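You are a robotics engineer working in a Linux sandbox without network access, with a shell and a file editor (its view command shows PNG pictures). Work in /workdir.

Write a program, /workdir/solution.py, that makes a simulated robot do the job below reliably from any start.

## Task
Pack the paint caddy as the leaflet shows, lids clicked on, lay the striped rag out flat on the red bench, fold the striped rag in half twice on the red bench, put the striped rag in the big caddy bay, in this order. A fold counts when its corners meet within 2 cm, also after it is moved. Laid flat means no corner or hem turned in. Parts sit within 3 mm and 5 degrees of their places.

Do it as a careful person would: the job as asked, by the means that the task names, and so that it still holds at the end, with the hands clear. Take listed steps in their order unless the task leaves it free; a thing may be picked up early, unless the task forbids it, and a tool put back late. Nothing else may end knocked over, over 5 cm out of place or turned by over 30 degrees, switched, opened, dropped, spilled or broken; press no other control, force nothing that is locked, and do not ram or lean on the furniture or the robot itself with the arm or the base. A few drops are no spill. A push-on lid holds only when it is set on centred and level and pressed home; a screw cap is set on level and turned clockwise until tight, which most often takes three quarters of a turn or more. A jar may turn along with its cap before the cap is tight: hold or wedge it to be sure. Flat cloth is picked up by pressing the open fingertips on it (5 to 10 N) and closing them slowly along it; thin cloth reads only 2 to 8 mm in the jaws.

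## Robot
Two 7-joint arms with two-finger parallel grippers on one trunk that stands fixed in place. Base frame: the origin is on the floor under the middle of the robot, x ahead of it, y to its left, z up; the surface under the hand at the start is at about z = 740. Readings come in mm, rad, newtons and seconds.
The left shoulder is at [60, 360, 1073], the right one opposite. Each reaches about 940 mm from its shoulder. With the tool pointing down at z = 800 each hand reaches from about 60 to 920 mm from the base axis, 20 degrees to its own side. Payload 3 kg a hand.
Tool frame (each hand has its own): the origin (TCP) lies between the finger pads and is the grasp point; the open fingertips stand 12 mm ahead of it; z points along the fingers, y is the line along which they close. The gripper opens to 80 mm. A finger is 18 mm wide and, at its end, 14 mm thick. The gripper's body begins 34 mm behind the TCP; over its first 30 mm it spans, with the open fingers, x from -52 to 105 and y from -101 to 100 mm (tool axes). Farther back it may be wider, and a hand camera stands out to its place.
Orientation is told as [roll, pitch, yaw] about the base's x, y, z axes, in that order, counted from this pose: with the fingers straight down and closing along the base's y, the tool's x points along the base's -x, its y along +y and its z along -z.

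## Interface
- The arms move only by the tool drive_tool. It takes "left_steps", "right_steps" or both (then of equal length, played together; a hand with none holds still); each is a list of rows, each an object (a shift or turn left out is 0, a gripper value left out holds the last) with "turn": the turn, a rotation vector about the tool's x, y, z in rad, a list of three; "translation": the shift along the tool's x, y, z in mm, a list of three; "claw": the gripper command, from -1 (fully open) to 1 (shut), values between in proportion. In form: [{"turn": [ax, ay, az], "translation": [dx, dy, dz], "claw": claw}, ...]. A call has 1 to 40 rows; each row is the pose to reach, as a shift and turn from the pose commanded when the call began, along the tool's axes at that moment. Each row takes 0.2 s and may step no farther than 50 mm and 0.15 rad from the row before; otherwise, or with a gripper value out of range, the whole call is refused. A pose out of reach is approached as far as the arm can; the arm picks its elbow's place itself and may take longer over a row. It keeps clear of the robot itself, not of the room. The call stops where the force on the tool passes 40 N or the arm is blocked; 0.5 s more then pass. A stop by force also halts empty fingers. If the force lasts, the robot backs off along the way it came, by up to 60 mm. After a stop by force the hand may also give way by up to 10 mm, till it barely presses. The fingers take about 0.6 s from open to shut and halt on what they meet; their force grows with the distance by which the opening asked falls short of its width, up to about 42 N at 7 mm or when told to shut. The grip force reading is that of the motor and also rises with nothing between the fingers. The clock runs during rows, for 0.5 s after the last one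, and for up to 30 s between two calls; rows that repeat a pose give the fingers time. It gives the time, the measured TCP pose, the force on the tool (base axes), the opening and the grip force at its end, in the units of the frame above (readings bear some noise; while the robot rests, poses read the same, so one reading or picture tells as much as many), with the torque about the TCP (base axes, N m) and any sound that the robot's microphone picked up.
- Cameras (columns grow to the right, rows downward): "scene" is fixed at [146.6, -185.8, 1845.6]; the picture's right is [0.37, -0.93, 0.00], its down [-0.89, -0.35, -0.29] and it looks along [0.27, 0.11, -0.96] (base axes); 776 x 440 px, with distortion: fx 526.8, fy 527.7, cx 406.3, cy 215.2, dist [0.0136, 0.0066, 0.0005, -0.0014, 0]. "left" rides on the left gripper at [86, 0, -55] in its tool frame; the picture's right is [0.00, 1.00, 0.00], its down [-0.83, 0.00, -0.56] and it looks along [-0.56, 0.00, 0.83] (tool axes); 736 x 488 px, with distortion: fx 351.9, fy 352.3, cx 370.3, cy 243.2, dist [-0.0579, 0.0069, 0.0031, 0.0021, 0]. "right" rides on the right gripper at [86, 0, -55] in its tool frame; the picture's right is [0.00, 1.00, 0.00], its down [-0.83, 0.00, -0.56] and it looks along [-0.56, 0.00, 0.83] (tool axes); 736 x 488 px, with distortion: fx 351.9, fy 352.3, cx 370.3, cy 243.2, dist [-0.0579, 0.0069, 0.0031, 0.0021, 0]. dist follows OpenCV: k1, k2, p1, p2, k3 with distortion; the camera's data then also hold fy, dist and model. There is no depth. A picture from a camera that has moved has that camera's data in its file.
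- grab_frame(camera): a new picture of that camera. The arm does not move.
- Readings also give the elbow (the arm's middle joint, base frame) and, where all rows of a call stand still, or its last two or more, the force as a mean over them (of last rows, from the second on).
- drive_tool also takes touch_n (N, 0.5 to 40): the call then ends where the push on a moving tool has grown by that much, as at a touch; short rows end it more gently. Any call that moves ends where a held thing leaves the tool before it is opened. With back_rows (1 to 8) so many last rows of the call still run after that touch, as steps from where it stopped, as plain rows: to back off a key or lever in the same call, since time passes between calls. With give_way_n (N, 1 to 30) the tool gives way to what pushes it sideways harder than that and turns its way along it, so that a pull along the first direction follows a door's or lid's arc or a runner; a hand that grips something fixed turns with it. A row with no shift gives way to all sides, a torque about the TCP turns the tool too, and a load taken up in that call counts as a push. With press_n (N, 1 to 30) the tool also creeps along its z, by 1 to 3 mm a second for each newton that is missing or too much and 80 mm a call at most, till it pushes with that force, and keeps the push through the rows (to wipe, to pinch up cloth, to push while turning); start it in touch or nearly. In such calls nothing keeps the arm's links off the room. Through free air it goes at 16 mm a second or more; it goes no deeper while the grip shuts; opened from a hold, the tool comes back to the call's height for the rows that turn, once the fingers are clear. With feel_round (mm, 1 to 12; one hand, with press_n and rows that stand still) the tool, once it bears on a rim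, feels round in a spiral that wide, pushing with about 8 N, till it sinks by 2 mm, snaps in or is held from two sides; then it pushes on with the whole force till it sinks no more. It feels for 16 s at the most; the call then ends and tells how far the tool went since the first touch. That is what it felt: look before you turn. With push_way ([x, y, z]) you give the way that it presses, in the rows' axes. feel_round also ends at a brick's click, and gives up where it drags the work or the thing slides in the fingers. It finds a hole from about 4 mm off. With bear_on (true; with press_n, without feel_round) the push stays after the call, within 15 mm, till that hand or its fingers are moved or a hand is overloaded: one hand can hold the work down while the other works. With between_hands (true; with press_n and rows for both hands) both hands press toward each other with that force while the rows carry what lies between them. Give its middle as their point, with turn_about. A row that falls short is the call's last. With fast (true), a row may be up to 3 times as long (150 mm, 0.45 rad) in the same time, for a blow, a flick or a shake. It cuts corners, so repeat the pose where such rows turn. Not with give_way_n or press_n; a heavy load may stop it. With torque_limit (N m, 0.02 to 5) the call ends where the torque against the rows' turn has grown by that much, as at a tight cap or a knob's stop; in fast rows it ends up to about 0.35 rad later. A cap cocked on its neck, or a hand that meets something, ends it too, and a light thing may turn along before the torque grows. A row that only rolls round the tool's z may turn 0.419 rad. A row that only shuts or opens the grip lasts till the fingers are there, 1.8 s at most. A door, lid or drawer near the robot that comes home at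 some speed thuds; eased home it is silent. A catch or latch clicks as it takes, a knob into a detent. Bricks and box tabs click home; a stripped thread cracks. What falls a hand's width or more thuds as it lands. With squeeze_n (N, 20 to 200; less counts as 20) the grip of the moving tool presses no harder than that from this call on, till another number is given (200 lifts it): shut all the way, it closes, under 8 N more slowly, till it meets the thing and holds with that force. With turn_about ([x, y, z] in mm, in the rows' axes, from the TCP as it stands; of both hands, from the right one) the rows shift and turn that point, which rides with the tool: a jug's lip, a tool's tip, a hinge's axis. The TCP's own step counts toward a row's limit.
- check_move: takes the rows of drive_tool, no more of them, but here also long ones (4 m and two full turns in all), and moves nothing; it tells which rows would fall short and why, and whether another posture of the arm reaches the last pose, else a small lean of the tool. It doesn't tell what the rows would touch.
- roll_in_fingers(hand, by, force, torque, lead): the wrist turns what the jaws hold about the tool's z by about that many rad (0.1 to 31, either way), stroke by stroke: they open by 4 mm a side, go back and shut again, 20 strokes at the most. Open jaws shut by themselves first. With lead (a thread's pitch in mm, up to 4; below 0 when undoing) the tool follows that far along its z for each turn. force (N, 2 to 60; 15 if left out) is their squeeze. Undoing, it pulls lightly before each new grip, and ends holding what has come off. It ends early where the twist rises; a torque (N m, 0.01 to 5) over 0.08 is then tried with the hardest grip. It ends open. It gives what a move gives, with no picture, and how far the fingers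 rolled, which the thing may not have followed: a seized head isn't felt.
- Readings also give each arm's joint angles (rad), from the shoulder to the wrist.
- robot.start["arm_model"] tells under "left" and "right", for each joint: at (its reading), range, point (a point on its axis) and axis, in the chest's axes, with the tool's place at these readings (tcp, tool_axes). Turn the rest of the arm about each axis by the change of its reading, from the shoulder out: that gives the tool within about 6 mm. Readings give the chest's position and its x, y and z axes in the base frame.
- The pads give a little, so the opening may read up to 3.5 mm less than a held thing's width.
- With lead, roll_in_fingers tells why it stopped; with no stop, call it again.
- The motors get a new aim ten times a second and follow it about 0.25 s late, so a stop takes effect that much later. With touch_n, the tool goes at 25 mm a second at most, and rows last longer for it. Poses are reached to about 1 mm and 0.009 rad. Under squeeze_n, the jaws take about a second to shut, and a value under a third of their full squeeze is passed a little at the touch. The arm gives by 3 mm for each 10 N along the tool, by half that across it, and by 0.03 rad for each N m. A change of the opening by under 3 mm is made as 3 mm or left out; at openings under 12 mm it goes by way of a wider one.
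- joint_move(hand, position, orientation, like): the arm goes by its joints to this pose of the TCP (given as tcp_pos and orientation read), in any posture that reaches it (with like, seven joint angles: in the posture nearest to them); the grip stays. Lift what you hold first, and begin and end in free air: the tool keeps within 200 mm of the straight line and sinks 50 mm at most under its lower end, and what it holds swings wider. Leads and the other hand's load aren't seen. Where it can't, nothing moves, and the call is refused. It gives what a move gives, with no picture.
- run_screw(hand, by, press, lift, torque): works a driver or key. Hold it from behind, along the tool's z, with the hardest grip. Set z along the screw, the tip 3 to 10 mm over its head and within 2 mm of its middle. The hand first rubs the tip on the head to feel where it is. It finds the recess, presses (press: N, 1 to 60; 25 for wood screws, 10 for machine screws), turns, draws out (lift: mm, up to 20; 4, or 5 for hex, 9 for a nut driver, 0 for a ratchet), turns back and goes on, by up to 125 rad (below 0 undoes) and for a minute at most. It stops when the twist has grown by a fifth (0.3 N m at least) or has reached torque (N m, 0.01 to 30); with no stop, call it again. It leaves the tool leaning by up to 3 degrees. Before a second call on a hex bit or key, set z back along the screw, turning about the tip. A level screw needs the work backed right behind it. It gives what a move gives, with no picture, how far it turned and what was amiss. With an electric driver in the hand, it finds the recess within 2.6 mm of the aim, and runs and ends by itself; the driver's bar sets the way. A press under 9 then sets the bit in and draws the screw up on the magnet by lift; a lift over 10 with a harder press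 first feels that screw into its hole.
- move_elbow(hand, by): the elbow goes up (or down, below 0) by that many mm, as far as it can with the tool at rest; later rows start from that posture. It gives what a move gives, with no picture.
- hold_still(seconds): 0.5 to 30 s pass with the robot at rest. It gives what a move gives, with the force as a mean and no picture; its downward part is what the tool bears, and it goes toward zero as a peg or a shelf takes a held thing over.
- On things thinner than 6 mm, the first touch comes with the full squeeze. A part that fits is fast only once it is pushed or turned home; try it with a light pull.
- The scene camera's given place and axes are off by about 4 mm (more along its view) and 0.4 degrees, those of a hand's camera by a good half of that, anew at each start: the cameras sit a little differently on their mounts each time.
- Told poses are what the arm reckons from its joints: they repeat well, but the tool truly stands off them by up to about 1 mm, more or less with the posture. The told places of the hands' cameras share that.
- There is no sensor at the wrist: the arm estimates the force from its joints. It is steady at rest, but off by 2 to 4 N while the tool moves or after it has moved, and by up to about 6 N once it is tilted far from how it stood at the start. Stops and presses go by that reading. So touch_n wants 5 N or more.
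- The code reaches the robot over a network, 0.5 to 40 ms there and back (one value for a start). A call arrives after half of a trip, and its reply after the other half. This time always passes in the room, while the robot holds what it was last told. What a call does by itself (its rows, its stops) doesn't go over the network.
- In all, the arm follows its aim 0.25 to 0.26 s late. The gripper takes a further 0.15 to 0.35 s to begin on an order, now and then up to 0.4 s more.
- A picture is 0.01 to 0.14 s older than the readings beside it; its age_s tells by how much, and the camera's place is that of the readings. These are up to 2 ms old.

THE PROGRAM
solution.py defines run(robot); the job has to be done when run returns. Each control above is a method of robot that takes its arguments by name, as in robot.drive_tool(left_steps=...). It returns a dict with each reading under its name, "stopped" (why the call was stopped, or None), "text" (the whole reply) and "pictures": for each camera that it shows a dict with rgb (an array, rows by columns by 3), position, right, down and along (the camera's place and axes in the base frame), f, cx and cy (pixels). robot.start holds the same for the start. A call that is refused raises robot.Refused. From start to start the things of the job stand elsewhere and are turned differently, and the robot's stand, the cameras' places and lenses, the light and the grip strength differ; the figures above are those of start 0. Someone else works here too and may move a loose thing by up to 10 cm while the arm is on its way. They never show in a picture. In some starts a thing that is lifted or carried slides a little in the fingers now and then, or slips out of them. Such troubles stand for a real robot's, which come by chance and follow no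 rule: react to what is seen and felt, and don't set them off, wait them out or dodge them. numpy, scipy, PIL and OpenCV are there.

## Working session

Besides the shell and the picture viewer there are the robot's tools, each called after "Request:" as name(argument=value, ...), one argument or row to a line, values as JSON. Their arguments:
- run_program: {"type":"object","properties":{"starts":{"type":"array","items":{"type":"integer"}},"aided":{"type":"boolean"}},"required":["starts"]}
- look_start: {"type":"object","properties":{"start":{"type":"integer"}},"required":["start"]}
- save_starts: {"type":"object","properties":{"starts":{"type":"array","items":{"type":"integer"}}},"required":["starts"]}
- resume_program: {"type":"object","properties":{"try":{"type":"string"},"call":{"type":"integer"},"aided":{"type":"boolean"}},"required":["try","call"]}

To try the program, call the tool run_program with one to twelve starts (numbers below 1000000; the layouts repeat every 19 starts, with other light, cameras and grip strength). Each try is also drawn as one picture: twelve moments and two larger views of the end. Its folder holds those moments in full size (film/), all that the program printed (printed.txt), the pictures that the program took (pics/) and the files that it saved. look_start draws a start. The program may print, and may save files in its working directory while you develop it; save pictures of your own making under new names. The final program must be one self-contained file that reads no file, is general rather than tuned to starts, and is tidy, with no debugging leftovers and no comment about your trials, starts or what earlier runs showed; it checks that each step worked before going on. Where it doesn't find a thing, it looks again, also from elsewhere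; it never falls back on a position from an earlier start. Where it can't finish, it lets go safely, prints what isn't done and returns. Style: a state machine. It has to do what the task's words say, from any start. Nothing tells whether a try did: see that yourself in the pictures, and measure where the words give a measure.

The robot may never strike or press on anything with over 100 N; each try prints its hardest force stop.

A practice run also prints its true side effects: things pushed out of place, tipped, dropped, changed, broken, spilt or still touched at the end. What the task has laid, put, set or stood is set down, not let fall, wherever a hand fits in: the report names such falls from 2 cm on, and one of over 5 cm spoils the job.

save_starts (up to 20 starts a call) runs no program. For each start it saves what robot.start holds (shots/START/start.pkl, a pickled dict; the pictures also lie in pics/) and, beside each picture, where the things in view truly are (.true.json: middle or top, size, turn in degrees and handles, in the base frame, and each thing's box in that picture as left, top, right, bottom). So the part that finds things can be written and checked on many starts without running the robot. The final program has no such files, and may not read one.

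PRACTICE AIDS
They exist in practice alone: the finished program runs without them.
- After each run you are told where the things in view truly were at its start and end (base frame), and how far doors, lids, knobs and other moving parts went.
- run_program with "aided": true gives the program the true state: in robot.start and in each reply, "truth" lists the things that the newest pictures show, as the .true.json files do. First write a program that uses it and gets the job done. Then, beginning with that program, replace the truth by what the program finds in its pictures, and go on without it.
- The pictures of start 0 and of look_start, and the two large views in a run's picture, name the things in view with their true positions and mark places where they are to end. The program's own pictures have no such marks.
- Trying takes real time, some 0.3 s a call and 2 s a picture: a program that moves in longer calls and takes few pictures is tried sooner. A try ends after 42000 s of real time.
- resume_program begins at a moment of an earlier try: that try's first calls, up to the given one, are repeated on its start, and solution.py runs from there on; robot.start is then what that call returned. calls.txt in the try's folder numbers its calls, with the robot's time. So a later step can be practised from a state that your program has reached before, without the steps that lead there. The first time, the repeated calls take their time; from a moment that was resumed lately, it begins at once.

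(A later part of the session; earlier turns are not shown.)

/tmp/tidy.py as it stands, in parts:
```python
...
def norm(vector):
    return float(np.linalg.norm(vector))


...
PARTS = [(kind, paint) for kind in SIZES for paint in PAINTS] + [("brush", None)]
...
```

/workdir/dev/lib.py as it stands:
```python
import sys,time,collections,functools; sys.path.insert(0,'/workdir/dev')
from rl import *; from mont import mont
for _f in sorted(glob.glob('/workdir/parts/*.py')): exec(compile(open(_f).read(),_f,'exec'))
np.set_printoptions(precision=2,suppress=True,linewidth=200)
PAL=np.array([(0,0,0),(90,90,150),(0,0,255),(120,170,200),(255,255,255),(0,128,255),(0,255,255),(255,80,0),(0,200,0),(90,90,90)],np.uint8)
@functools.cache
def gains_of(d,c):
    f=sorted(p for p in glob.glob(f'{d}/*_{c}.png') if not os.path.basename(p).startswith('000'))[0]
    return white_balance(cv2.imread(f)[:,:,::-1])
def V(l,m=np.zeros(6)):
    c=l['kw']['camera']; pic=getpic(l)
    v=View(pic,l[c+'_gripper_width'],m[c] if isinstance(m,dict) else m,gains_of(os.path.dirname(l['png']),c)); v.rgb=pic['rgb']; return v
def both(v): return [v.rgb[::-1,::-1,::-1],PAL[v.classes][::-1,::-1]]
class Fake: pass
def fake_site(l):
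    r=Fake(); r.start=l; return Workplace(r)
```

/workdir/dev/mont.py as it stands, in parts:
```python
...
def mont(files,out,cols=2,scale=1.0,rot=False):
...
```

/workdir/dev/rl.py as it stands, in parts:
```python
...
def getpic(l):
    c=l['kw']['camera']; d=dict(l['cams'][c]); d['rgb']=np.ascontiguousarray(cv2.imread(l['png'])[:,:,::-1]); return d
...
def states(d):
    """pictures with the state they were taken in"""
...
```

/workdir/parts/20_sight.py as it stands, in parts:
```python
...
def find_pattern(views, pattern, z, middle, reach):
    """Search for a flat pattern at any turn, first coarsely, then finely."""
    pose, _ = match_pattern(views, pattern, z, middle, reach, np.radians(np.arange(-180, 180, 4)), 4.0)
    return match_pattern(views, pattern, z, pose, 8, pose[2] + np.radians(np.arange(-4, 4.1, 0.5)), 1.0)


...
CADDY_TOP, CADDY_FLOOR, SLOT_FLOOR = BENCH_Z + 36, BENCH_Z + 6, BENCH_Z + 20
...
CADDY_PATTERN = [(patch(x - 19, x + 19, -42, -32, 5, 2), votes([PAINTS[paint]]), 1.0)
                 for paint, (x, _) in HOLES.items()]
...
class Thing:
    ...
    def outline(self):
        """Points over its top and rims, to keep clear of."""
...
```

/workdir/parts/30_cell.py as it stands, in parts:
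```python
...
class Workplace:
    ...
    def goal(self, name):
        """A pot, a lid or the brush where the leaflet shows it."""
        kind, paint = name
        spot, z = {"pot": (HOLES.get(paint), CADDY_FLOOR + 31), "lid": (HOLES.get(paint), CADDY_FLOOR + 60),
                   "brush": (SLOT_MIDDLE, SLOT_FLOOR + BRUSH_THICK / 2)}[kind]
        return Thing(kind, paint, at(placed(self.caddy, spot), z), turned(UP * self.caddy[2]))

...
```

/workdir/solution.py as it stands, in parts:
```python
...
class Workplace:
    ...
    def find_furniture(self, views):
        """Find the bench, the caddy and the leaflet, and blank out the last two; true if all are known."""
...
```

```bash
cd /workdir; grep -v '^H \|^U ' data/066_start259/printed.txt | cut -c1-170 | sed -n 28,110p; cd dev; python3 - <<'E'
from mksite import *
S=states('/workdir/data/066_start259')
last=None
for s,l in S:
    t=tr(l,'brush') if l.get('truth') else None
    if t is None:
        t=next((x for x in l.get('truth',[]) if 'brush' in x['name']),None)
    c=next((x for x in l.get('truth',[]) if x['name']=='paint caddy'),None)
    if t and c and 'brush' in s:
        k=(np.round(np.array(t['centre'])-[*c['centre'][:2],0]).tolist(),round(t['yaw']),t.get('tilt'))
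        if k!=last: print(l['n'],s[:40],k)
        last=k
E
```

```text
  #22 t=38.0 r=1.3 R2 [499.8, 156.7, 787.3] o[0.0, 0.002, -0.004] F[-0.1, -0.5, 2.6] w80.1 {'touch_n': 9} 
  #23 pic right
  #24 t=39.6 r=1.3 R2 [499.9, 156.7, 787.4] o[0.002, 0.002, -0.004] F[0.4, -1.2, 2.5] w51.5  
   40 s: SEAT_POT
== SEAT_POT ('pot', 'green') 62
  #25 t=43.9 r=4.8 R18 [412.9, -475.4, 837.9] o[0.0, 0.0, -0.004] F[-0.2, -1.3, -1.2] w51.5  
  #26 pic right
  #27 t=44.7 r=0.9 R1 [412.5, -474.0, 832.1] o[-0.002, -0.024, 0.005] F[0.5, -0.5, 1.7] w51.5  
  #28 t=45.5 r=0.9 R1 [411.8, -474.7, 829.5] o[-0.002, -0.023, 0.005] F[1.3, -2.7, -0.6] w51.5  
  #29 t=47.8 r=2.8 R3 [411.6, -474.6, 793.5] o[-0.002, -0.024, 0.005] F[1.4, -1.6, -0.9] w51.2 {'touch_n': 8} ["stopped in row 3 (right hand): the force on the tool chang
  #30 t=49.0 r=1.1 R1 [411.7, -474.5, 793.7] o[-0.002, -0.024, 0.005] F[0.7, -0.8, 1.4] w71.4  
  #31 t=50.1 r=1.2 R3 [411.9, -475.2, 853.5] o[-0.002, -0.024, 0.005] F[-1.3, -1.4, 1.0] w71.4  
  #32 pic right
   50 s: CHOOSE
== CHOOSE ('pot', 'green') 76
   50 s: PICK
== PICK ('pot', 'yellow') 76
  #33 t=53.8 r=2.6 R15 [602.0, 117.7, 832.5] o[0.005, 0.005, -0.005] F[-0.1, -1.1, 2.0] w80.1  
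  #34 pic right
  #35 t=54.7 r=0.6 R1 [600.1, 115.8, 820.6] o[0.005, 0.005, -0.005] F[0.6, -0.7, 2.1] w80.1  
  #36 t=56.4 r=1.5 R2 [600.0, 115.7, 789.5] o[0.005, 0.005, -0.005] F[2.1, -0.2, 2.2] w80.1 {'touch_n': 9} 
  #37 pic right
  #38 t=58.0 r=1.4 R2 [599.9, 115.6, 789.0] o[0.005, 0.005, -0.005] F[2.3, -0.5, 1.8] w51.5  
   58 s: SEAT_POT
== SEAT_POT ('pot', 'yellow') 83
  #39 t=62.0 r=5.0 R17 [550.7, -474.6, 838.8] o[0.008, 0.005, 0.0] F[0.0, -0.9, -0.6] w51.5  
  #40 pic right
  #41 t=62.8 r=1.0 R1 [549.5, -474.8, 833.8] o[0.009, -0.019, -0.002] F[0.6, -0.8, 0.7] w51.5  
  #42 t=65.3 r=3.5 R3 [549.3, -474.4, 795.3] o[0.009, -0.019, 0.0] F[0.4, -1.0, 2.0] w51.5 {'touch_n': 8} ["stopped in row 3 (right hand): the force on the tool changed b
  #43 t=66.4 r=1.3 R1 [549.3, -474.5, 795.2] o[0.009, -0.019, -0.002] F[0.3, -1.0, 3.5] w71.4  
  #44 t=67.5 r=0.8 R3 [549.5, -474.2, 855.2] o[0.009, -0.019, -0.002] F[1.4, -1.7, 0.6] w71.4  
  #45 pic right
   68 s: CHOOSE
== CHOOSE ('pot', 'yellow') 97
   68 s: PICK
== PICK ('pot', 'orange') 97
  #46 t=70.8 r=2.3 L12 [499.7, 268.5, 830.1] o[0.0, 0.0, 0.0] F[-1.9, 1.0, 2.3] w80.1 R12 [561.0, -400.0, 1070.0] o[0.445, 0.353, -0.004] F[-0.2, -1.0, -0.6] w71.4  
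  #47 pic left
  #48 t=72.8 r=1.4 L7 [468.6, 274.8, 1041.5] o[0.0, 0.194, -0.202] F[-0.1, 0.4, -0.7] w80.1  
  #49 pic left
  #50 t=74.9 r=1.4 L7 [489.7, 317.5, 830.4] o[-0.004, -0.003, -0.005] F[-0.2, 0.5, 1.0] w80.1  
  #51 pic left
  #52 t=75.7 r=0.6 L1 [490.7, 318.0, 818.8] o[-0.002, -0.003, -0.005] F[0.0, 0.6, 1.5] w80.1  
  #53 t=77.5 r=1.2 L2 [490.6, 318.1, 787.0] o[-0.004, -0.003, -0.003] F[0.4, 2.0, 1.8] w80.1 {'touch_n': 9} 
  #54 pic left
  #55 t=78.9 r=1.2 L2 [490.7, 318.2, 787.1] o[-0.004, -0.003, -0.003] F[0.2, 2.2, 2.2] w51.0  
   79 s: SET_DOWN
== SET_DOWN ('pot', 'orange') 108
  #56 pic right
  #57 t=82.6 r=4.4 L15 [524.5, -149.0, 821.9] o[-0.004, -0.007, -0.002] F[-1.6, 2.5, 0.4] w51.0 R15 [560.8, -568.0, 1069.9] o[0.447, 0.352, -0.002] F[-0.8, 1.0, 2.0] w71.
  #58 pic left
  #59 t=85.2 r=3.1 L17 [524.6, -148.9, 801.8] o[-0.004, -0.007, -0.002] F[-0.6, 1.3, 1.7] w51.0 {'touch_n': 6} ["stopped in row 10 (left hand): the force on the tool chan
Setback: the orange pot did not come to rest on the bench
   85 s: RECOVER
== RECOVER ('pot', 'orange') 117
  #60 t=86.2 r=1.4 L2 [524.3, -148.3, 825.9] o[-0.003, -0.005, -0.002] F[-1.1, 0.9, -0.2] w51.0  
   86 s: SET_DOWN
== SET_DOWN ('pot', 'orange') 119
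  #61 pic right
  #62 t=87.7 r=1.8 L4 [455.7, -85.3, 820.9] o[-0.003, -0.005, -0.002] F[-0.4, 0.8, 0.2] w51.0 R4 [561.2, -505.1, 1069.7] o[0.445, 0.353, -0.002] F[1.6, -2.7, 2.3] w71.4  
  #63 pic left
  #64 t=91.1 r=3.8 L17 [455.8, -85.4, 786.9] o[-0.003, -0.005, -0.002] F[1.0, 0.5, 1.6] w51.0 {'touch_n': 6} ["stopped in row 14 (left hand): the force on the tool change
  #65 t=92.2 r=1.1 L1 [455.8, -85.3, 786.9] o[-0.003, -0.005, -0.002] F[0.7, 0.9, 1.9] w71.1  
  #66 t=93.4 r=0.8 L3 [456.1, -85.0, 829.0] o[-0.004, -0.007, 0.0] F[0.2, 0.8, -0.1] w71.1  
   93 s: PICK
== PICK ('pot', 'orange') 128
  #67 t=98.3 r=3.4 L18 [398.9, 679.4, 998.9] o[-0.002, 0.007, 0.504] F[-1.0, 1.4, -0.2] w71.1 R18 [456.9, -84.2, 828.3] o[-0.003, -0.002, 0.0] F[0.5, -2.2, 1.1] w80.1  
  #68 pic right
  #69 t=99.1 r=0.6 R1 [454.4, -86.5, 815.7] o[-0.003, 0.0, 0.0] F[0.7, -2.6, 2.7] w80.1  
  #70 t=100.9 r=1.2 R2 [454.6, -86.3, 785.3] o[-0.003, -0.002, 0.001] F[0.9, 0.3, 3.3] w80.1 {'touch_n': 9} 
  #71 pic right
  #72 t=102.5 r=1.4 R2 [454.5, -86.3, 785.0] o[-0.003, -0.002, 0.001] F[0.8, -0.6, 3.1] w51.0  
  102 s: SEAT_POT
== SEAT_POT ('pot', 'orange') 135
  #73 t=105.7 r=3.8 R13 [618.3, -475.4, 834.7] o[-0.005, -0.002, 0.001] F[-1.0, -2.6, 1.1] w51.0  
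  #74 pic right
  #75 t=106.5 r=1.0 R1 [617.5, -474.2, 827.4] o[-0.003, -0.002, 0.001] F[2.4, -0.6, 1.6] w51.0  
  #76 t=109.0 r=3.2 R3 [617.8, -474.9, 790.9] o[-0.003, -0.002, 0.001] F[-0.1, -1.9, 2.0] w51.0 {'touch_n': 8} ["stopped in row 3 (right hand): the force on the tool chan
  #77 t=110.2 r=1.2 R1 [617.3, -473.9, 790.8] o[-0.003, -0.002, 0.001] F[0.8, -1.5, 2.7] w71.1  
  #78 t=111.3 r=0.8 R3 [616.9, -473.9, 850.7] o[-0.003, -0.003, 0.001] F[0.9, -1.3, 0.5] w71.1  
  #79 pic right
  111 s: CHOOSE
== CHOOSE ('pot', 'orange') 147
188 SEARCH ('brush', None) 323 ([47.0, 255.0, 748.0], -86, 0)
211 SURVEY ('brush', None) 362 ([13.0, -26.0, 784.0], -88, 0)
236 SEARCH ('brush', None) 401 ([7.0, -5.0, 763.0], 178, 90)
255 SEARCH ('brush', None) 430 ([6.0, -5.0, 763.0], 178, 90)
274 SEARCH ('brush', None) 459 ([6.0, -5.0, 763.0], 176, 90)
293 SEARCH ('brush', None) 487 ([6.0, -6.0, 763.0], 175, 90)
312 SEARCH ('brush', None) 517 ([8.0, 11.0, 754.0], 89, 180)
331 SEARCH ('brush', None) 547 ([8.0, 32.0, 754.0], 91, 180)
```

```bash
cd /workdir; awk '/SEARCH \(.brush/{f=1} f' data/066_start259/printed.txt | grep -v ' pic ' | cut -c1-230 | awk '/^==|^Setback/{print;s=$2;next} (s=="NUDGE"||s=="PICK"||s=="SET_DOWN"||s=="LAY_BRUSH")&&/#/' | sed -n 1,95p; python3 - <<'E'
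import sys; sys.path.insert(0,'/workdir/dev')
from mksite import *
S=states('/workdir/data/066_start259')
P={l['n']:l for s,l in S}
ns=[]
for n0 in (236,312,331):
    ls=[l for s,l in S if s.startswith('SEARCH') and n0<=l['n']<n0+19]
    ns+= [ls[-3],ls[-1]] if n0!=331 else ls[6:9:2]
mont([getpic(l)['rgb'][::-1,::-1,::-1] for l in ns],'/workdir/view/a.png',2,0.9,True)
E
```

```text
== SEARCH ('brush', None) 323
== PICK ('brush', None) 345
  #202 t=270.4 r=1.4 R5 [538.9, -147.7, 827.5] o[0.002, -0.1, 0.069] F[-0.7, -0.1, 2.0] w44.0  
  #204 t=271.6 r=0.9 R3 [540.4, -146.6, 770.9] o[0.004, -0.101, 0.08] F[1.4, -1.3, 0.1] w44.0  
  #205 t=272.8 r=1.3 R1 [540.0, -146.6, 754.7] o[0.004, -0.101, 0.08] F[-0.6, 0.5, 2.2] w44.0 {'touch_n': 9} 
  #207 t=274.2 r=1.2 R2 [539.9, -146.6, 754.7] o[0.004, -0.101, 0.08] F[-0.6, 0.6, 2.1] w17.4  
== LAY_BRUSH ('brush', None) 351
  #208 t=277.0 r=10.6 R13 [495.4, -512.1, 850.8] o[0.008, -0.105, 0.018] F[-0.4, 0.1, 0.2] w5.9  ['stopped in row 11 (right hand): the held thing left the tool; the commanded pose is now the measured one']
Setback: the move was stopped (stopped in row 11 (right hand): the held thing left the tool; the commanded pose is now the measured one)
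== RECOVER ('brush', None) 361
== SURVEY ('brush', None) 362
== CHOOSE ('brush', None) 371
== SEARCH ('brush', None) 371
== NUDGE ('brush', None) 393
  #231 t=303.6 r=1.6 R5 [529.2, -424.0, 814.1] o[-0.201, 0.0, -0.012] F[-0.1, 0.1, 1.5] w0.0  
  #232 t=304.9 r=1.6 R3 [529.8, -423.8, 804.3] o[-0.201, -0.002, -0.012] F[0.3, 1.2, 2.0] w0.0 {'touch_n': 5} ["stopped in row 2 (right hand): the force on the tool changed by as much as was asked; the commanded pose now lies on t
  #233 t=307.9 r=3.8 R12 [529.3, -367.8, 790.4] o[-0.201, 0.0, -0.012] F[0.9, -2.1, 2.6] w0.0 {'press_n': 5} 
  #234 t=309.0 r=0.9 R3 [528.9, -368.0, 850.5] o[-0.199, -0.002, -0.014] F[3.1, 0.8, -1.7] w0.0  
== SEARCH ('brush', None) 401
== NUDGE ('brush', None) 423
  #250 t=330.1 r=1.7 R6 [531.0, -402.4, 795.8] o[-0.199, -0.003, -0.007] F[0.7, -0.1, 2.6] w0.0  
  #251 t=331.4 r=1.8 R2 [530.8, -402.6, 786.7] o[-0.199, -0.005, -0.007] F[0.4, -0.5, 1.6] w0.0 {'touch_n': 5} ["stopped in row 1 (right hand): the force on the tool changed by as much as was asked; the commanded pose now lies on 
  #252 t=333.5 r=2.7 R8 [530.9, -367.3, 778.1] o[-0.199, -0.003, -0.007] F[-0.2, -0.7, 1.2] w0.0 {'press_n': 5} 
  #253 t=334.6 r=0.9 R3 [531.3, -366.5, 838.4] o[-0.197, -0.005, -0.009] F[0.1, -1.0, -0.4] w0.0  
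== SEARCH ('brush', None) 430
== NUDGE ('brush', None) 451
  #269 t=354.2 r=1.8 R6 [519.8, -402.5, 786.1] o[-0.196, 0.003, -0.011] F[-2.8, -1.2, 8.7] w0.0  
  #270 t=355.1 r=1.5 R2 [519.7, -402.5, 786.2] o[-0.194, 0.003, -0.009] F[0.3, 0.0, 4.3] w0.0 {'touch_n': 5} ["stopped in row 1 (right hand): the force on the tool changed by as much as was asked; the commanded pose now lies on th
  #271 t=357.5 r=3.4 R9 [520.2, -365.8, 777.4] o[-0.196, 0.003, -0.009] F[0.7, -0.6, 0.5] w0.0 {'press_n': 5} 
  #272 t=358.6 r=0.9 R3 [520.1, -365.8, 837.1] o[-0.196, 0.005, -0.011] F[0.9, 0.9, -1.3] w0.0  
== SEARCH ('brush', None) 459
== NUDGE ('brush', None) 480
  #288 t=379.2 r=1.9 R6 [524.1, -402.2, 786.2] o[-0.203, 0.0, -0.007] F[-0.1, -0.6, 4.1] w0.0  
  #289 t=380.1 r=1.5 R2 [524.0, -402.1, 786.3] o[-0.203, 0.0, -0.007] F[-0.7, -0.6, 2.3] w0.0 {'touch_n': 5} ["stopped in row 1 (right hand): the force on the tool changed by as much as was asked; the commanded pose now lies on th
  #290 t=382.3 r=2.6 R8 [524.4, -365.8, 777.5] o[-0.203, 0.0, -0.007] F[0.0, -1.0, 2.1] w0.0 {'press_n': 5} 
  #291 t=383.4 r=0.8 R3 [524.3, -366.1, 837.5] o[-0.203, 0.0, -0.007] F[-0.2, -0.8, -0.7] w0.0  
== SEARCH ('brush', None) 487
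== NUDGE ('brush', None) 509
  #307 t=405.2 r=1.6 R6 [527.2, -401.4, 802.0] o[-0.199, 0.0, -0.014] F[0.1, -1.2, 2.0] w0.0  
  #308 t=406.7 r=1.7 R3 [527.5, -401.5, 786.3] o[-0.199, -0.002, -0.014] F[-0.1, -1.9, 2.1] w0.0 {'touch_n': 5} ["stopped in row 2 (right hand): the force on the tool changed by as much as was asked; the commanded pose now lies on
  #309 t=408.9 r=3.5 R8 [527.7, -367.2, 778.5] o[-0.199, -0.002, -0.014] F[1.1, -1.0, 0.4] w0.0 {'press_n': 5} 
  #310 t=410.0 r=0.9 R3 [527.4, -367.0, 838.0] o[-0.199, -0.002, -0.012] F[0.6, -1.4, 0.4] w0.0  
== SEARCH ('brush', None) 517
== NUDGE ('brush', None) 540
  #326 t=431.2 r=1.7 R6 [523.5, -385.7, 787.1] o[-0.199, 0.006, -0.009] F[1.6, 0.4, 2.6] w0.0  
  #327 t=432.7 r=1.6 R2 [523.5, -385.4, 774.7] o[-0.199, 0.004, -0.009] F[0.6, -1.4, 1.8] w0.0 {'touch_n': 5} ["stopped in row 2 (right hand): the force on the tool changed by as much as was asked; the commanded pose now lies on t
  #328 t=434.4 r=2.9 R6 [524.1, -365.0, 774.5] o[-0.199, -0.002, -0.004] F[0.9, -2.4, 7.5] w0.0 {'press_n': 5} 
  #329 t=435.6 r=1.2 R3 [523.8, -364.2, 832.3] o[-0.199, 0.002, -0.002] F[0.7, 0.3, -0.4] w0.0  
== SEARCH ('brush', None) 547
== PICK ('brush', None) 572
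  #345 t=458.3 r=1.4 R5 [502.4, -368.3, 835.3] o[0.0, -0.056, 0.032] F[0.4, 0.0, 3.2] w43.7  
  #347 t=459.5 r=0.9 R3 [503.5, -368.3, 779.8] o[-0.005, 0.008, 0.014] F[-0.1, -1.7, 1.1] w43.7  
  #348 t=460.5 r=1.1 R2 [503.4, -368.8, 778.5] o[-0.005, 0.007, 0.014] F[-0.1, 0.5, 1.1] w43.7 {'touch_n': 9} ["stopped in row 1 (right hand): the force on the tool changed by as much as was asked; the commanded pose now lies on t
Setback: the fingers met something on their way to the brush
== RECOVER ('brush', None) 576
== SURVEY ('brush', None) 579
== CHOOSE ('brush', None) 586
== SEARCH ('brush', None) 586
== PICK ('brush', None) 606
  #372 t=488.2 r=1.8 R5 [500.6, -367.9, 838.5] o[0.003, -0.061, -0.003] F[0.3, 0.2, 0.6] w43.7  
  #374 t=489.4 r=0.9 R3 [502.3, -368.2, 782.8] o[0.005, -0.005, 0.014] F[1.8, 1.2, 0.1] w43.7  
  #375 t=490.5 r=1.4 R2 [502.6, -368.4, 779.2] o[0.004, -0.005, 0.012] F[-0.4, -0.2, 1.9] w43.7 {'touch_n': 9} ["stopped in row 2 (right hand): the force on the tool changed by as much as was asked; the commanded pose now lies on 
Setback: the fingers met something on their way to the brush
== RECOVER ('brush', None) 611
== SURVEY ('brush', None) 615
== CHOOSE ('brush', None) 623
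== SEARCH ('brush', None) 623
== PICK ('brush', None) 645
  #399 t=521.9 r=1.4 R5 [500.3, -367.0, 834.8] o[0.003, 0.004, 0.012] F[-1.2, -1.3, 2.1] w43.7  
  #401 t=523.1 r=1.0 R3 [500.6, -367.6, 784.0] o[0.003, 0.004, 0.01] F[0.7, 0.3, 1.2] w43.7  
  #402 t=524.2 r=1.2 R2 [500.5, -367.7, 779.2] o[0.002, 0.004, 0.01] F[1.2, -0.2, 1.8] w43.7 {'touch_n': 9} ["stopped in row 1 (right hand): the force on the tool changed by as much as was asked; the commanded pose now lies on the
Setback: the fingers met something on their way to the brush
== RECOVER ('brush', None) 649
== SURVEY ('brush', None) 651
== CHOOSE ('brush', None) 658
== SEARCH ('brush', None) 658
== PICK ('brush', None) 680
  #425 t=553.4 r=1.4 R5 [501.9, -368.6, 837.1] o[0.0, -0.061, 0.031] F[0.5, 0.4, 1.8] w43.7  
  #427 t=554.7 r=0.9 R3 [505.5, -368.5, 783.7] o[0.002, -0.005, 0.008] F[-0.9, -1.5, 1.1] w43.7  
  #428 t=555.8 r=1.2 R2 [506.4, -368.5, 779.1] o[0.0, -0.007, 0.009] F[-0.4, 0.3, 1.9] w43.7 {'touch_n': 9} ["stopped in row 2 (right hand): the force on the tool changed by as much as was asked; the commanded pose now lies on the
Setback: the fingers met something on their way to the brush
== RECOVER ('brush', None) 684
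== SURVEY ('brush', None) 686
== CHOOSE ('brush', None) 694
== SEARCH ('brush', None) 694
== PICK ('brush', None) 715
  #451 t=582.8 r=1.5 R5 [502.0, -368.5, 838.5] o[0.002, -0.056, 0.01] F[-1.4, -1.1, 3.6] w43.7  
  #453 t=584.0 r=0.9 R3 [502.0, -368.9, 783.2] o[0.0, 0.006, 0.019] F[-1.5, -0.7, 1.5] w43.7  
  #454 t=585.1 r=1.2 R2 [502.4, -368.6, 778.9] o[-0.002, 0.005, 0.018] F[0.2, 0.7, 0.8] w43.7 {'touch_n': 9} ["stopped in row 2 (right hand): the force on the tool changed by as much as was asked; the commanded pose now lies on th
Setback: the fingers met something on their way to the brush
== RECOVER ('brush', None) 719
== SURVEY ('brush', None) 721
== CHOOSE ('brush', None) 729
== SEARCH ('brush', None) 729
== PICK ('brush', None) 752
```

View /workdir/view/a.png

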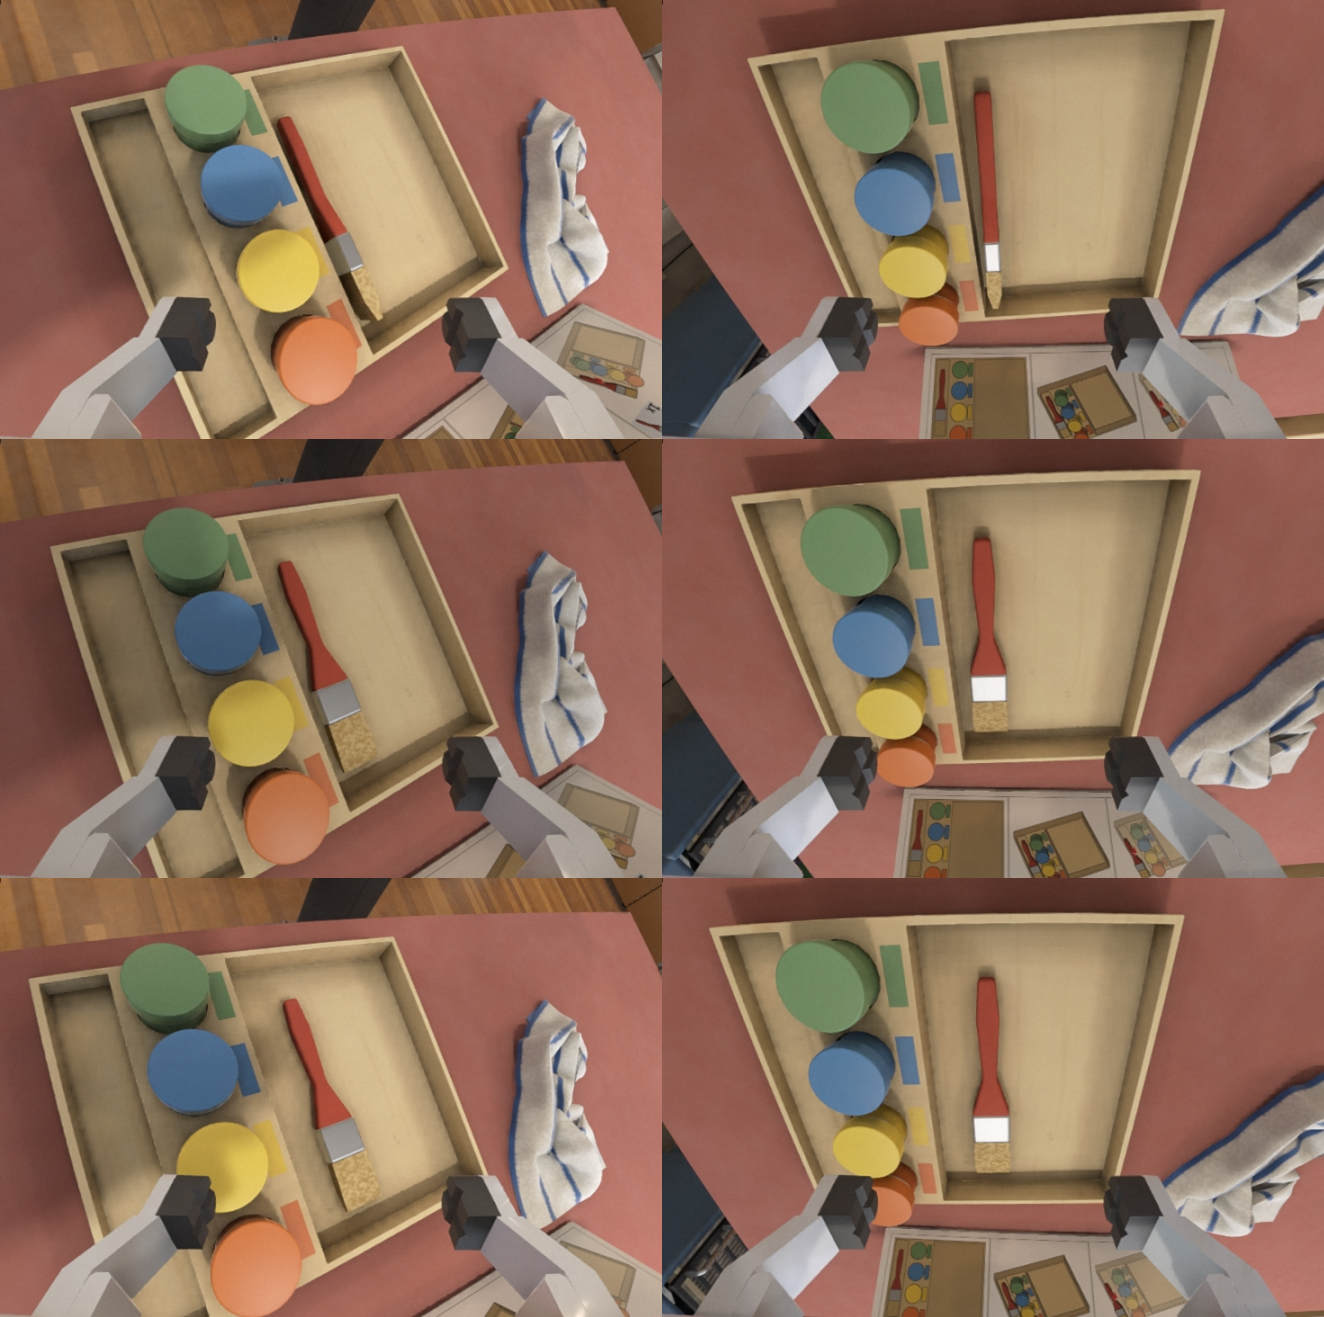

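```bash
cd /workdir; diff dev/40_pack_065.py.txt parts/40_pack.py; ls data/066_start259 | head; grep -n "BAY_HALF - (" dev/*.txt parts/*.py solution.py runs/066_start259/*.py 2>/dev/null; cat dev/v066.py | head -70; cd dev; python3 - <<'E'
from mksite import *
S=states('/workdir/data/066_start259')
print(tr(S[0][1],'paint caddy') or tr(S[1][1],'paint caddy'))
site=fake_site(S[0][1]); sv=[l for st,l in S if st.startswith('SURVEY')]
print([l['n'] for l in sv][:20])
site.find_furniture([V(l) for l in sv[:4]]); print(site.caddy)
for k in (10,14,18):
    site.find_furniture([V(l) for l in sv[k:k+4]]); print(sv[k]['n'],site.caddy, tr(sv[k+1],'paint caddy'))
E
```

```text
36c36
<         self.doubtful = set()
---
>         self.doubtful, self.fallen = set(), set()
143a144,145
>                 if thing.tilt > 0.7:
>                     self.fallen.add(self.name)
163c165,168
<         thing, _ = likeness.fit(thing, shifts(3, *np.eye(3)) + turns(0.08, *np.eye(3)), 3)
---
>         steps = shifts(3, *np.eye(3)) + turns(0.08, *np.eye(3))
>         thing, _ = likeness.fit(thing, steps, 3)
>         if kind == "pot":
>             thing, _ = likeness.fit(likeness.mouth_end_on(thing), steps, 3)
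282a288,290
>             if seen.axes[:, 2] @ thing.axes[:, 2] < 0:
>                 self.tried.pop()
>                 continue
315,316c323,325
<         sure = likeness.quality(seen) > 0.45 and agreement > 0.35
<         return seen if sure and norm(seen.middle - thing.middle) < 14 else None
---
>         if likeness.quality(seen) < 0.45 or agreement < 0.35 or norm(seen.middle - thing.middle) > 14:
>             return None
>         return likeness.mouth_end_on(seen) if thing.kind == "pot" and thing.name in self.fallen else seen
calls.txt
film
film.png
log.pkl
pics
printed.txt
solution.py
dev/40_pack_065.py.txt:197:        local, free = within(caddy, thing.middle[:2]) - BAY_MIDDLE, BAY_HALF - (70, 82)
dev/40_pack_066.py.txt:202:        local, free = within(caddy, thing.middle[:2]) - BAY_MIDDLE, BAY_HALF - (70, 82)
dev/solution_063.py.txt:1248:        local, free = within(caddy, thing.middle[:2]) - BAY_MIDDLE, BAY_HALF - (70, 82)
dev/solution_065.py.txt:1248:        local, free = within(caddy, thing.middle[:2]) - BAY_MIDDLE, BAY_HALF - (70, 82)
parts/40_pack.py:202:        local, free = within(caddy, thing.middle[:2]) - BAY_MIDDLE, BAY_HALF - (70, 82)
solution.py:1248:        local, free = within(caddy, thing.middle[:2]) - BAY_MIDDLE, BAY_HALF - (70, 82)
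runs/066_start259/solution.py:1262:        local, free = within(caddy, thing.middle[:2]) - BAY_MIDDLE, BAY_HALF - (70, 82)

# ---- dev: corner height and uncurl trials
_rs = run_states
CAP = 2350
def run_states(site, steps, state):
    robot = site.robot
    def wrap_(k, f):
        def g():
            t = _tm.time() - robot.t0
            print('==', k.name, getattr(f.__self__, 'name', ''), round(t))
            if t > CAP + 350 or t > CAP - 300 and k.name in ('HANG_RAG', 'SPAN_RAG', 'SPREAD_RAG', 'SMOOTH_RAG') or t > CAP and k.name in ('FOLD_ONCE', 'FOLD_TWICE', 'SURVEY', 'PICK'): raise RuntimeError('cap')
            return f()
        return g
    return _rs(site, {k: wrap_(k, f) for k, f in steps.items()}, state)
def truec(f, frame=None):
    c = np.array(f.site.robot.truth['striped rag']['own_corners'], float)
    if frame is not None: c = within(frame, c) - UP * f.site.ground(f.outline.middle)
    return c
def spread_of(c): return np.linalg.norm((c[:, None] - c)[..., :2], axis=2).max()
_ne = Folder.is_neat
def _is_neat(self, loft=1):
    r = _ne(self, loft); o = self.outline
    sides = side_lengths(self.corners)
    print('QUAD', self.folds, r, sides.round().tolist(), o.gaps(self.corners).round().tolist(), round(self.misfit(loft), 1) if self.folds == 2 and self.has_size() else '')
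    if self.folds == 0: return r or self.has_size() and o.gaps(self.corners).max() < 22
    if self.folds == 1: return r or o.area < 0.58 * RAG_LONG * RAG_SHORT and sides[0].min() > 270 and 195 < sides[1].min()
    return r or spread_of(truec(self)) < 45
Folder.is_neat = _is_neat
_chh = Folder.corner_height
def _height(self, hand):
    h = _chh(self, hand); fr = self.loose_corner(); c = truec(self, fr)
    print('HEIGHT', hand, h, 'true', c.round().astype(int).tolist(), 'top', np.round(self.outline.top_corner(fr), 2).tolist(), 'misfit', round(self.misfit(int(hand == 'left')), 1), '#', self.site.robot.n)
    with open('heights.pkl', 'ab') as f: _pk.dump(dict(n=self.site.robot.n, hand=hand, h=h, frame=fr, true=c, top=self.outline.top_corner(fr), ground=self.site.ground(self.outline.middle), mount=self.site.mounts[hand], gains=self.site.gains[hand], misfit=self.misfit(int(hand == 'left')), corners=self.corners), f)
    return c[:, 2].max() + 4
Folder.corner_height = _height
Folder.parting = lambda self, height, loft: 0.0
_un = Folder.uncurl_rag
def _uncurl(self):
    robot = self.site.robot
    key = int(robot.start['left_tcp_pos'][0] * 10 + robot.start['right_tcp_pos'][1] * 10)
    stowed = self.site.ground(self.outline.middle) == CADDY_FLOOR
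    fr = self.loose_corner(); before = truec(self, fr)
    if not hasattr(self, 'rolled'):
        self.rolled = True; UNCURLS[:] = UNCURLS[key % 4:] + UNCURLS[:key % 4]
    if not stowed and self.slides == 0 and key % 3:
        self.uncurls += 1 if key % 3 == 1 else 99; return State.STOW_RAG
    variant = UNCURLS[self.uncurls % len(UNCURLS)]; n = robot.n
    r = _un(self); robot.grab_frame(camera='right' if stowed else 'left')
    print('UNCURL', 'bay' if stowed else 'bench', variant, before.round().astype(int).tolist(), '->', truec(self, fr).round().astype(int).tolist(), 'top', np.round(self.outline.top_corner(fr), 1).tolist(), '#', n, robot.n)
    return r
Folder.uncurl_rag = _uncurl
_dab = Folder.dab
def _dab2(self, hand, place):
    self.site.robot.grab_frame(camera=hand); print('BEFOREDAB', truec(self, self.loose_corner()).round().astype(int).tolist(), '#', self.site.robot.n)
    _dab(self, hand, place)
Folder.dab = _dab2
{'name': 'paint caddy', 'centre': [515.0, -400.0, 758.0], 'size': [334.0, 284.0, 36.0], 'yaw': -90.0, 'tilt': 0, 'foot_top_z': [740.0, 776.0]}
[2, 3, 5, 6, 8, 10, 12, 14, 16, 18, 211, 212, 214, 215, 352, 353, 355, 356, 379, 380]
[ 512. -401.    0.]
211 [ 511.   -429.     -0.01] {'name': 'paint caddy', 'centre': [515.0, -400.0, 758.0], 'size': [334.0, 284.0, 36.0], 'yaw': -90.0, 'tilt': 0, 'foot_top_z': [740.0, 776.0]}
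352 [ 512. -401.    0.] {'name': 'paint caddy', 'centre': [515.0, -400.0, 758.0], 'size': [334.0, 284.0, 36.0], 'yaw': -90.0, 'tilt': 0, 'foot_top_z': [740.0, 776.0]}
379 [ 512. -401.    0.] {'name': 'paint caddy', 'centre': [515.0, -400.0, 758.0], 'size': [334.0, 284.0, 36.0], 'yaw': -90.0, 'tilt': 0, 'foot_top_z': [740.0, 776.0]}
```

```bash
cd /workdir/dev; cat > t_resurvey.py <<'E'
from mksite import *
from multiprocessing import Pool
def one(d):
    S=states(d); out=[]
    groups=[]; prev=None
    for s,l in S:
        if s.startswith('SURVEY'):
            if s!=prev: groups.append([])
            groups[-1].append(l)
        prev=s
    if len(groups)<2: return []
    site=fake_site(S[0][1])
    site.find_furniture([V(l) for l in groups[0][:4]])
    for g in groups[1:7]:
        if len(g)<4: continue
        T={x['name']:x for l in g for x in l.get('truth',[])}
        if 'paint caddy' not in T: continue
        t=T['paint caddy']; true=np.array([*t['centre'][:2],np.radians(t['yaw']+90)]); site.caddy=true
        site.packed={n for n in PARTS if n[0]!='brush' and any(n[1] in k and n[0] in k.split()[-1:] and norm(np.array(x['centre'] if 'centre' in x else x['top'])[:2]-site.goal(n).middle[:2])<6 for k,x in T.items())}
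        res=[]
        for hide in (0,1):
            vs=[V(l) for l in g[:4]][1::2]
            if hide:
                for v in vs:
                    for n in site.packed: v.hide(site.goal(n).outline())
            c,sc=max((find_pattern([v],CADDY_PATTERN,CADDY_TOP,site.bench,520) for v in vs),key=lambda f:f[1])
            res.append((round(norm((c-true)[:2])),round(sc,2)))
        out.append((d[-12:],g[0]['n'],len(site.packed),res))
    return out
if __name__=='__main__':
    with Pool(2) as p: R=[r for x in p.map(one,sorted(glob.glob('/workdir/data/0*_start*'))) for r in x]
    for r in R:
        if r[3][0][0]>7 or r[3][1][0]>7 or r[3][1][1]<.5: print(r)
    print(len(R),collections.Counter(r[2] for r in R), np.sort([r[3][1][1] for r in R])[:10])
E
OMP_NUM_THREADS=1 OPENBLAS_NUM_THREADS=1 timeout 560 python3 t_resurvey.py
```

```text
('061_start193', 120, 2, [(8, 0.85), (8, 0.85)])
('061_start193', 222, 2, [(8, 0.8), (8, 0.8)])
('062_start224', 184, 7, [(26, 0.58), (0, 0.55)])
('066_start259', 211, 8, [(29, 0.71), (29, 0.29)])
('066_start259', 405, 8, [(28, 0.73), (4, 0.78)])
('066_start259', 457, 8, [(28, 0.72), (4, 0.82)])
88 Counter({1: 20, 2: 18, 8: 16, 3: 12, 0: 8, 7: 7, 6: 5, 5: 1, 4: 1}) [0.29 0.53 0.55 0.56 0.57 0.62 0.63 0.63 0.69 0.7 ]
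```

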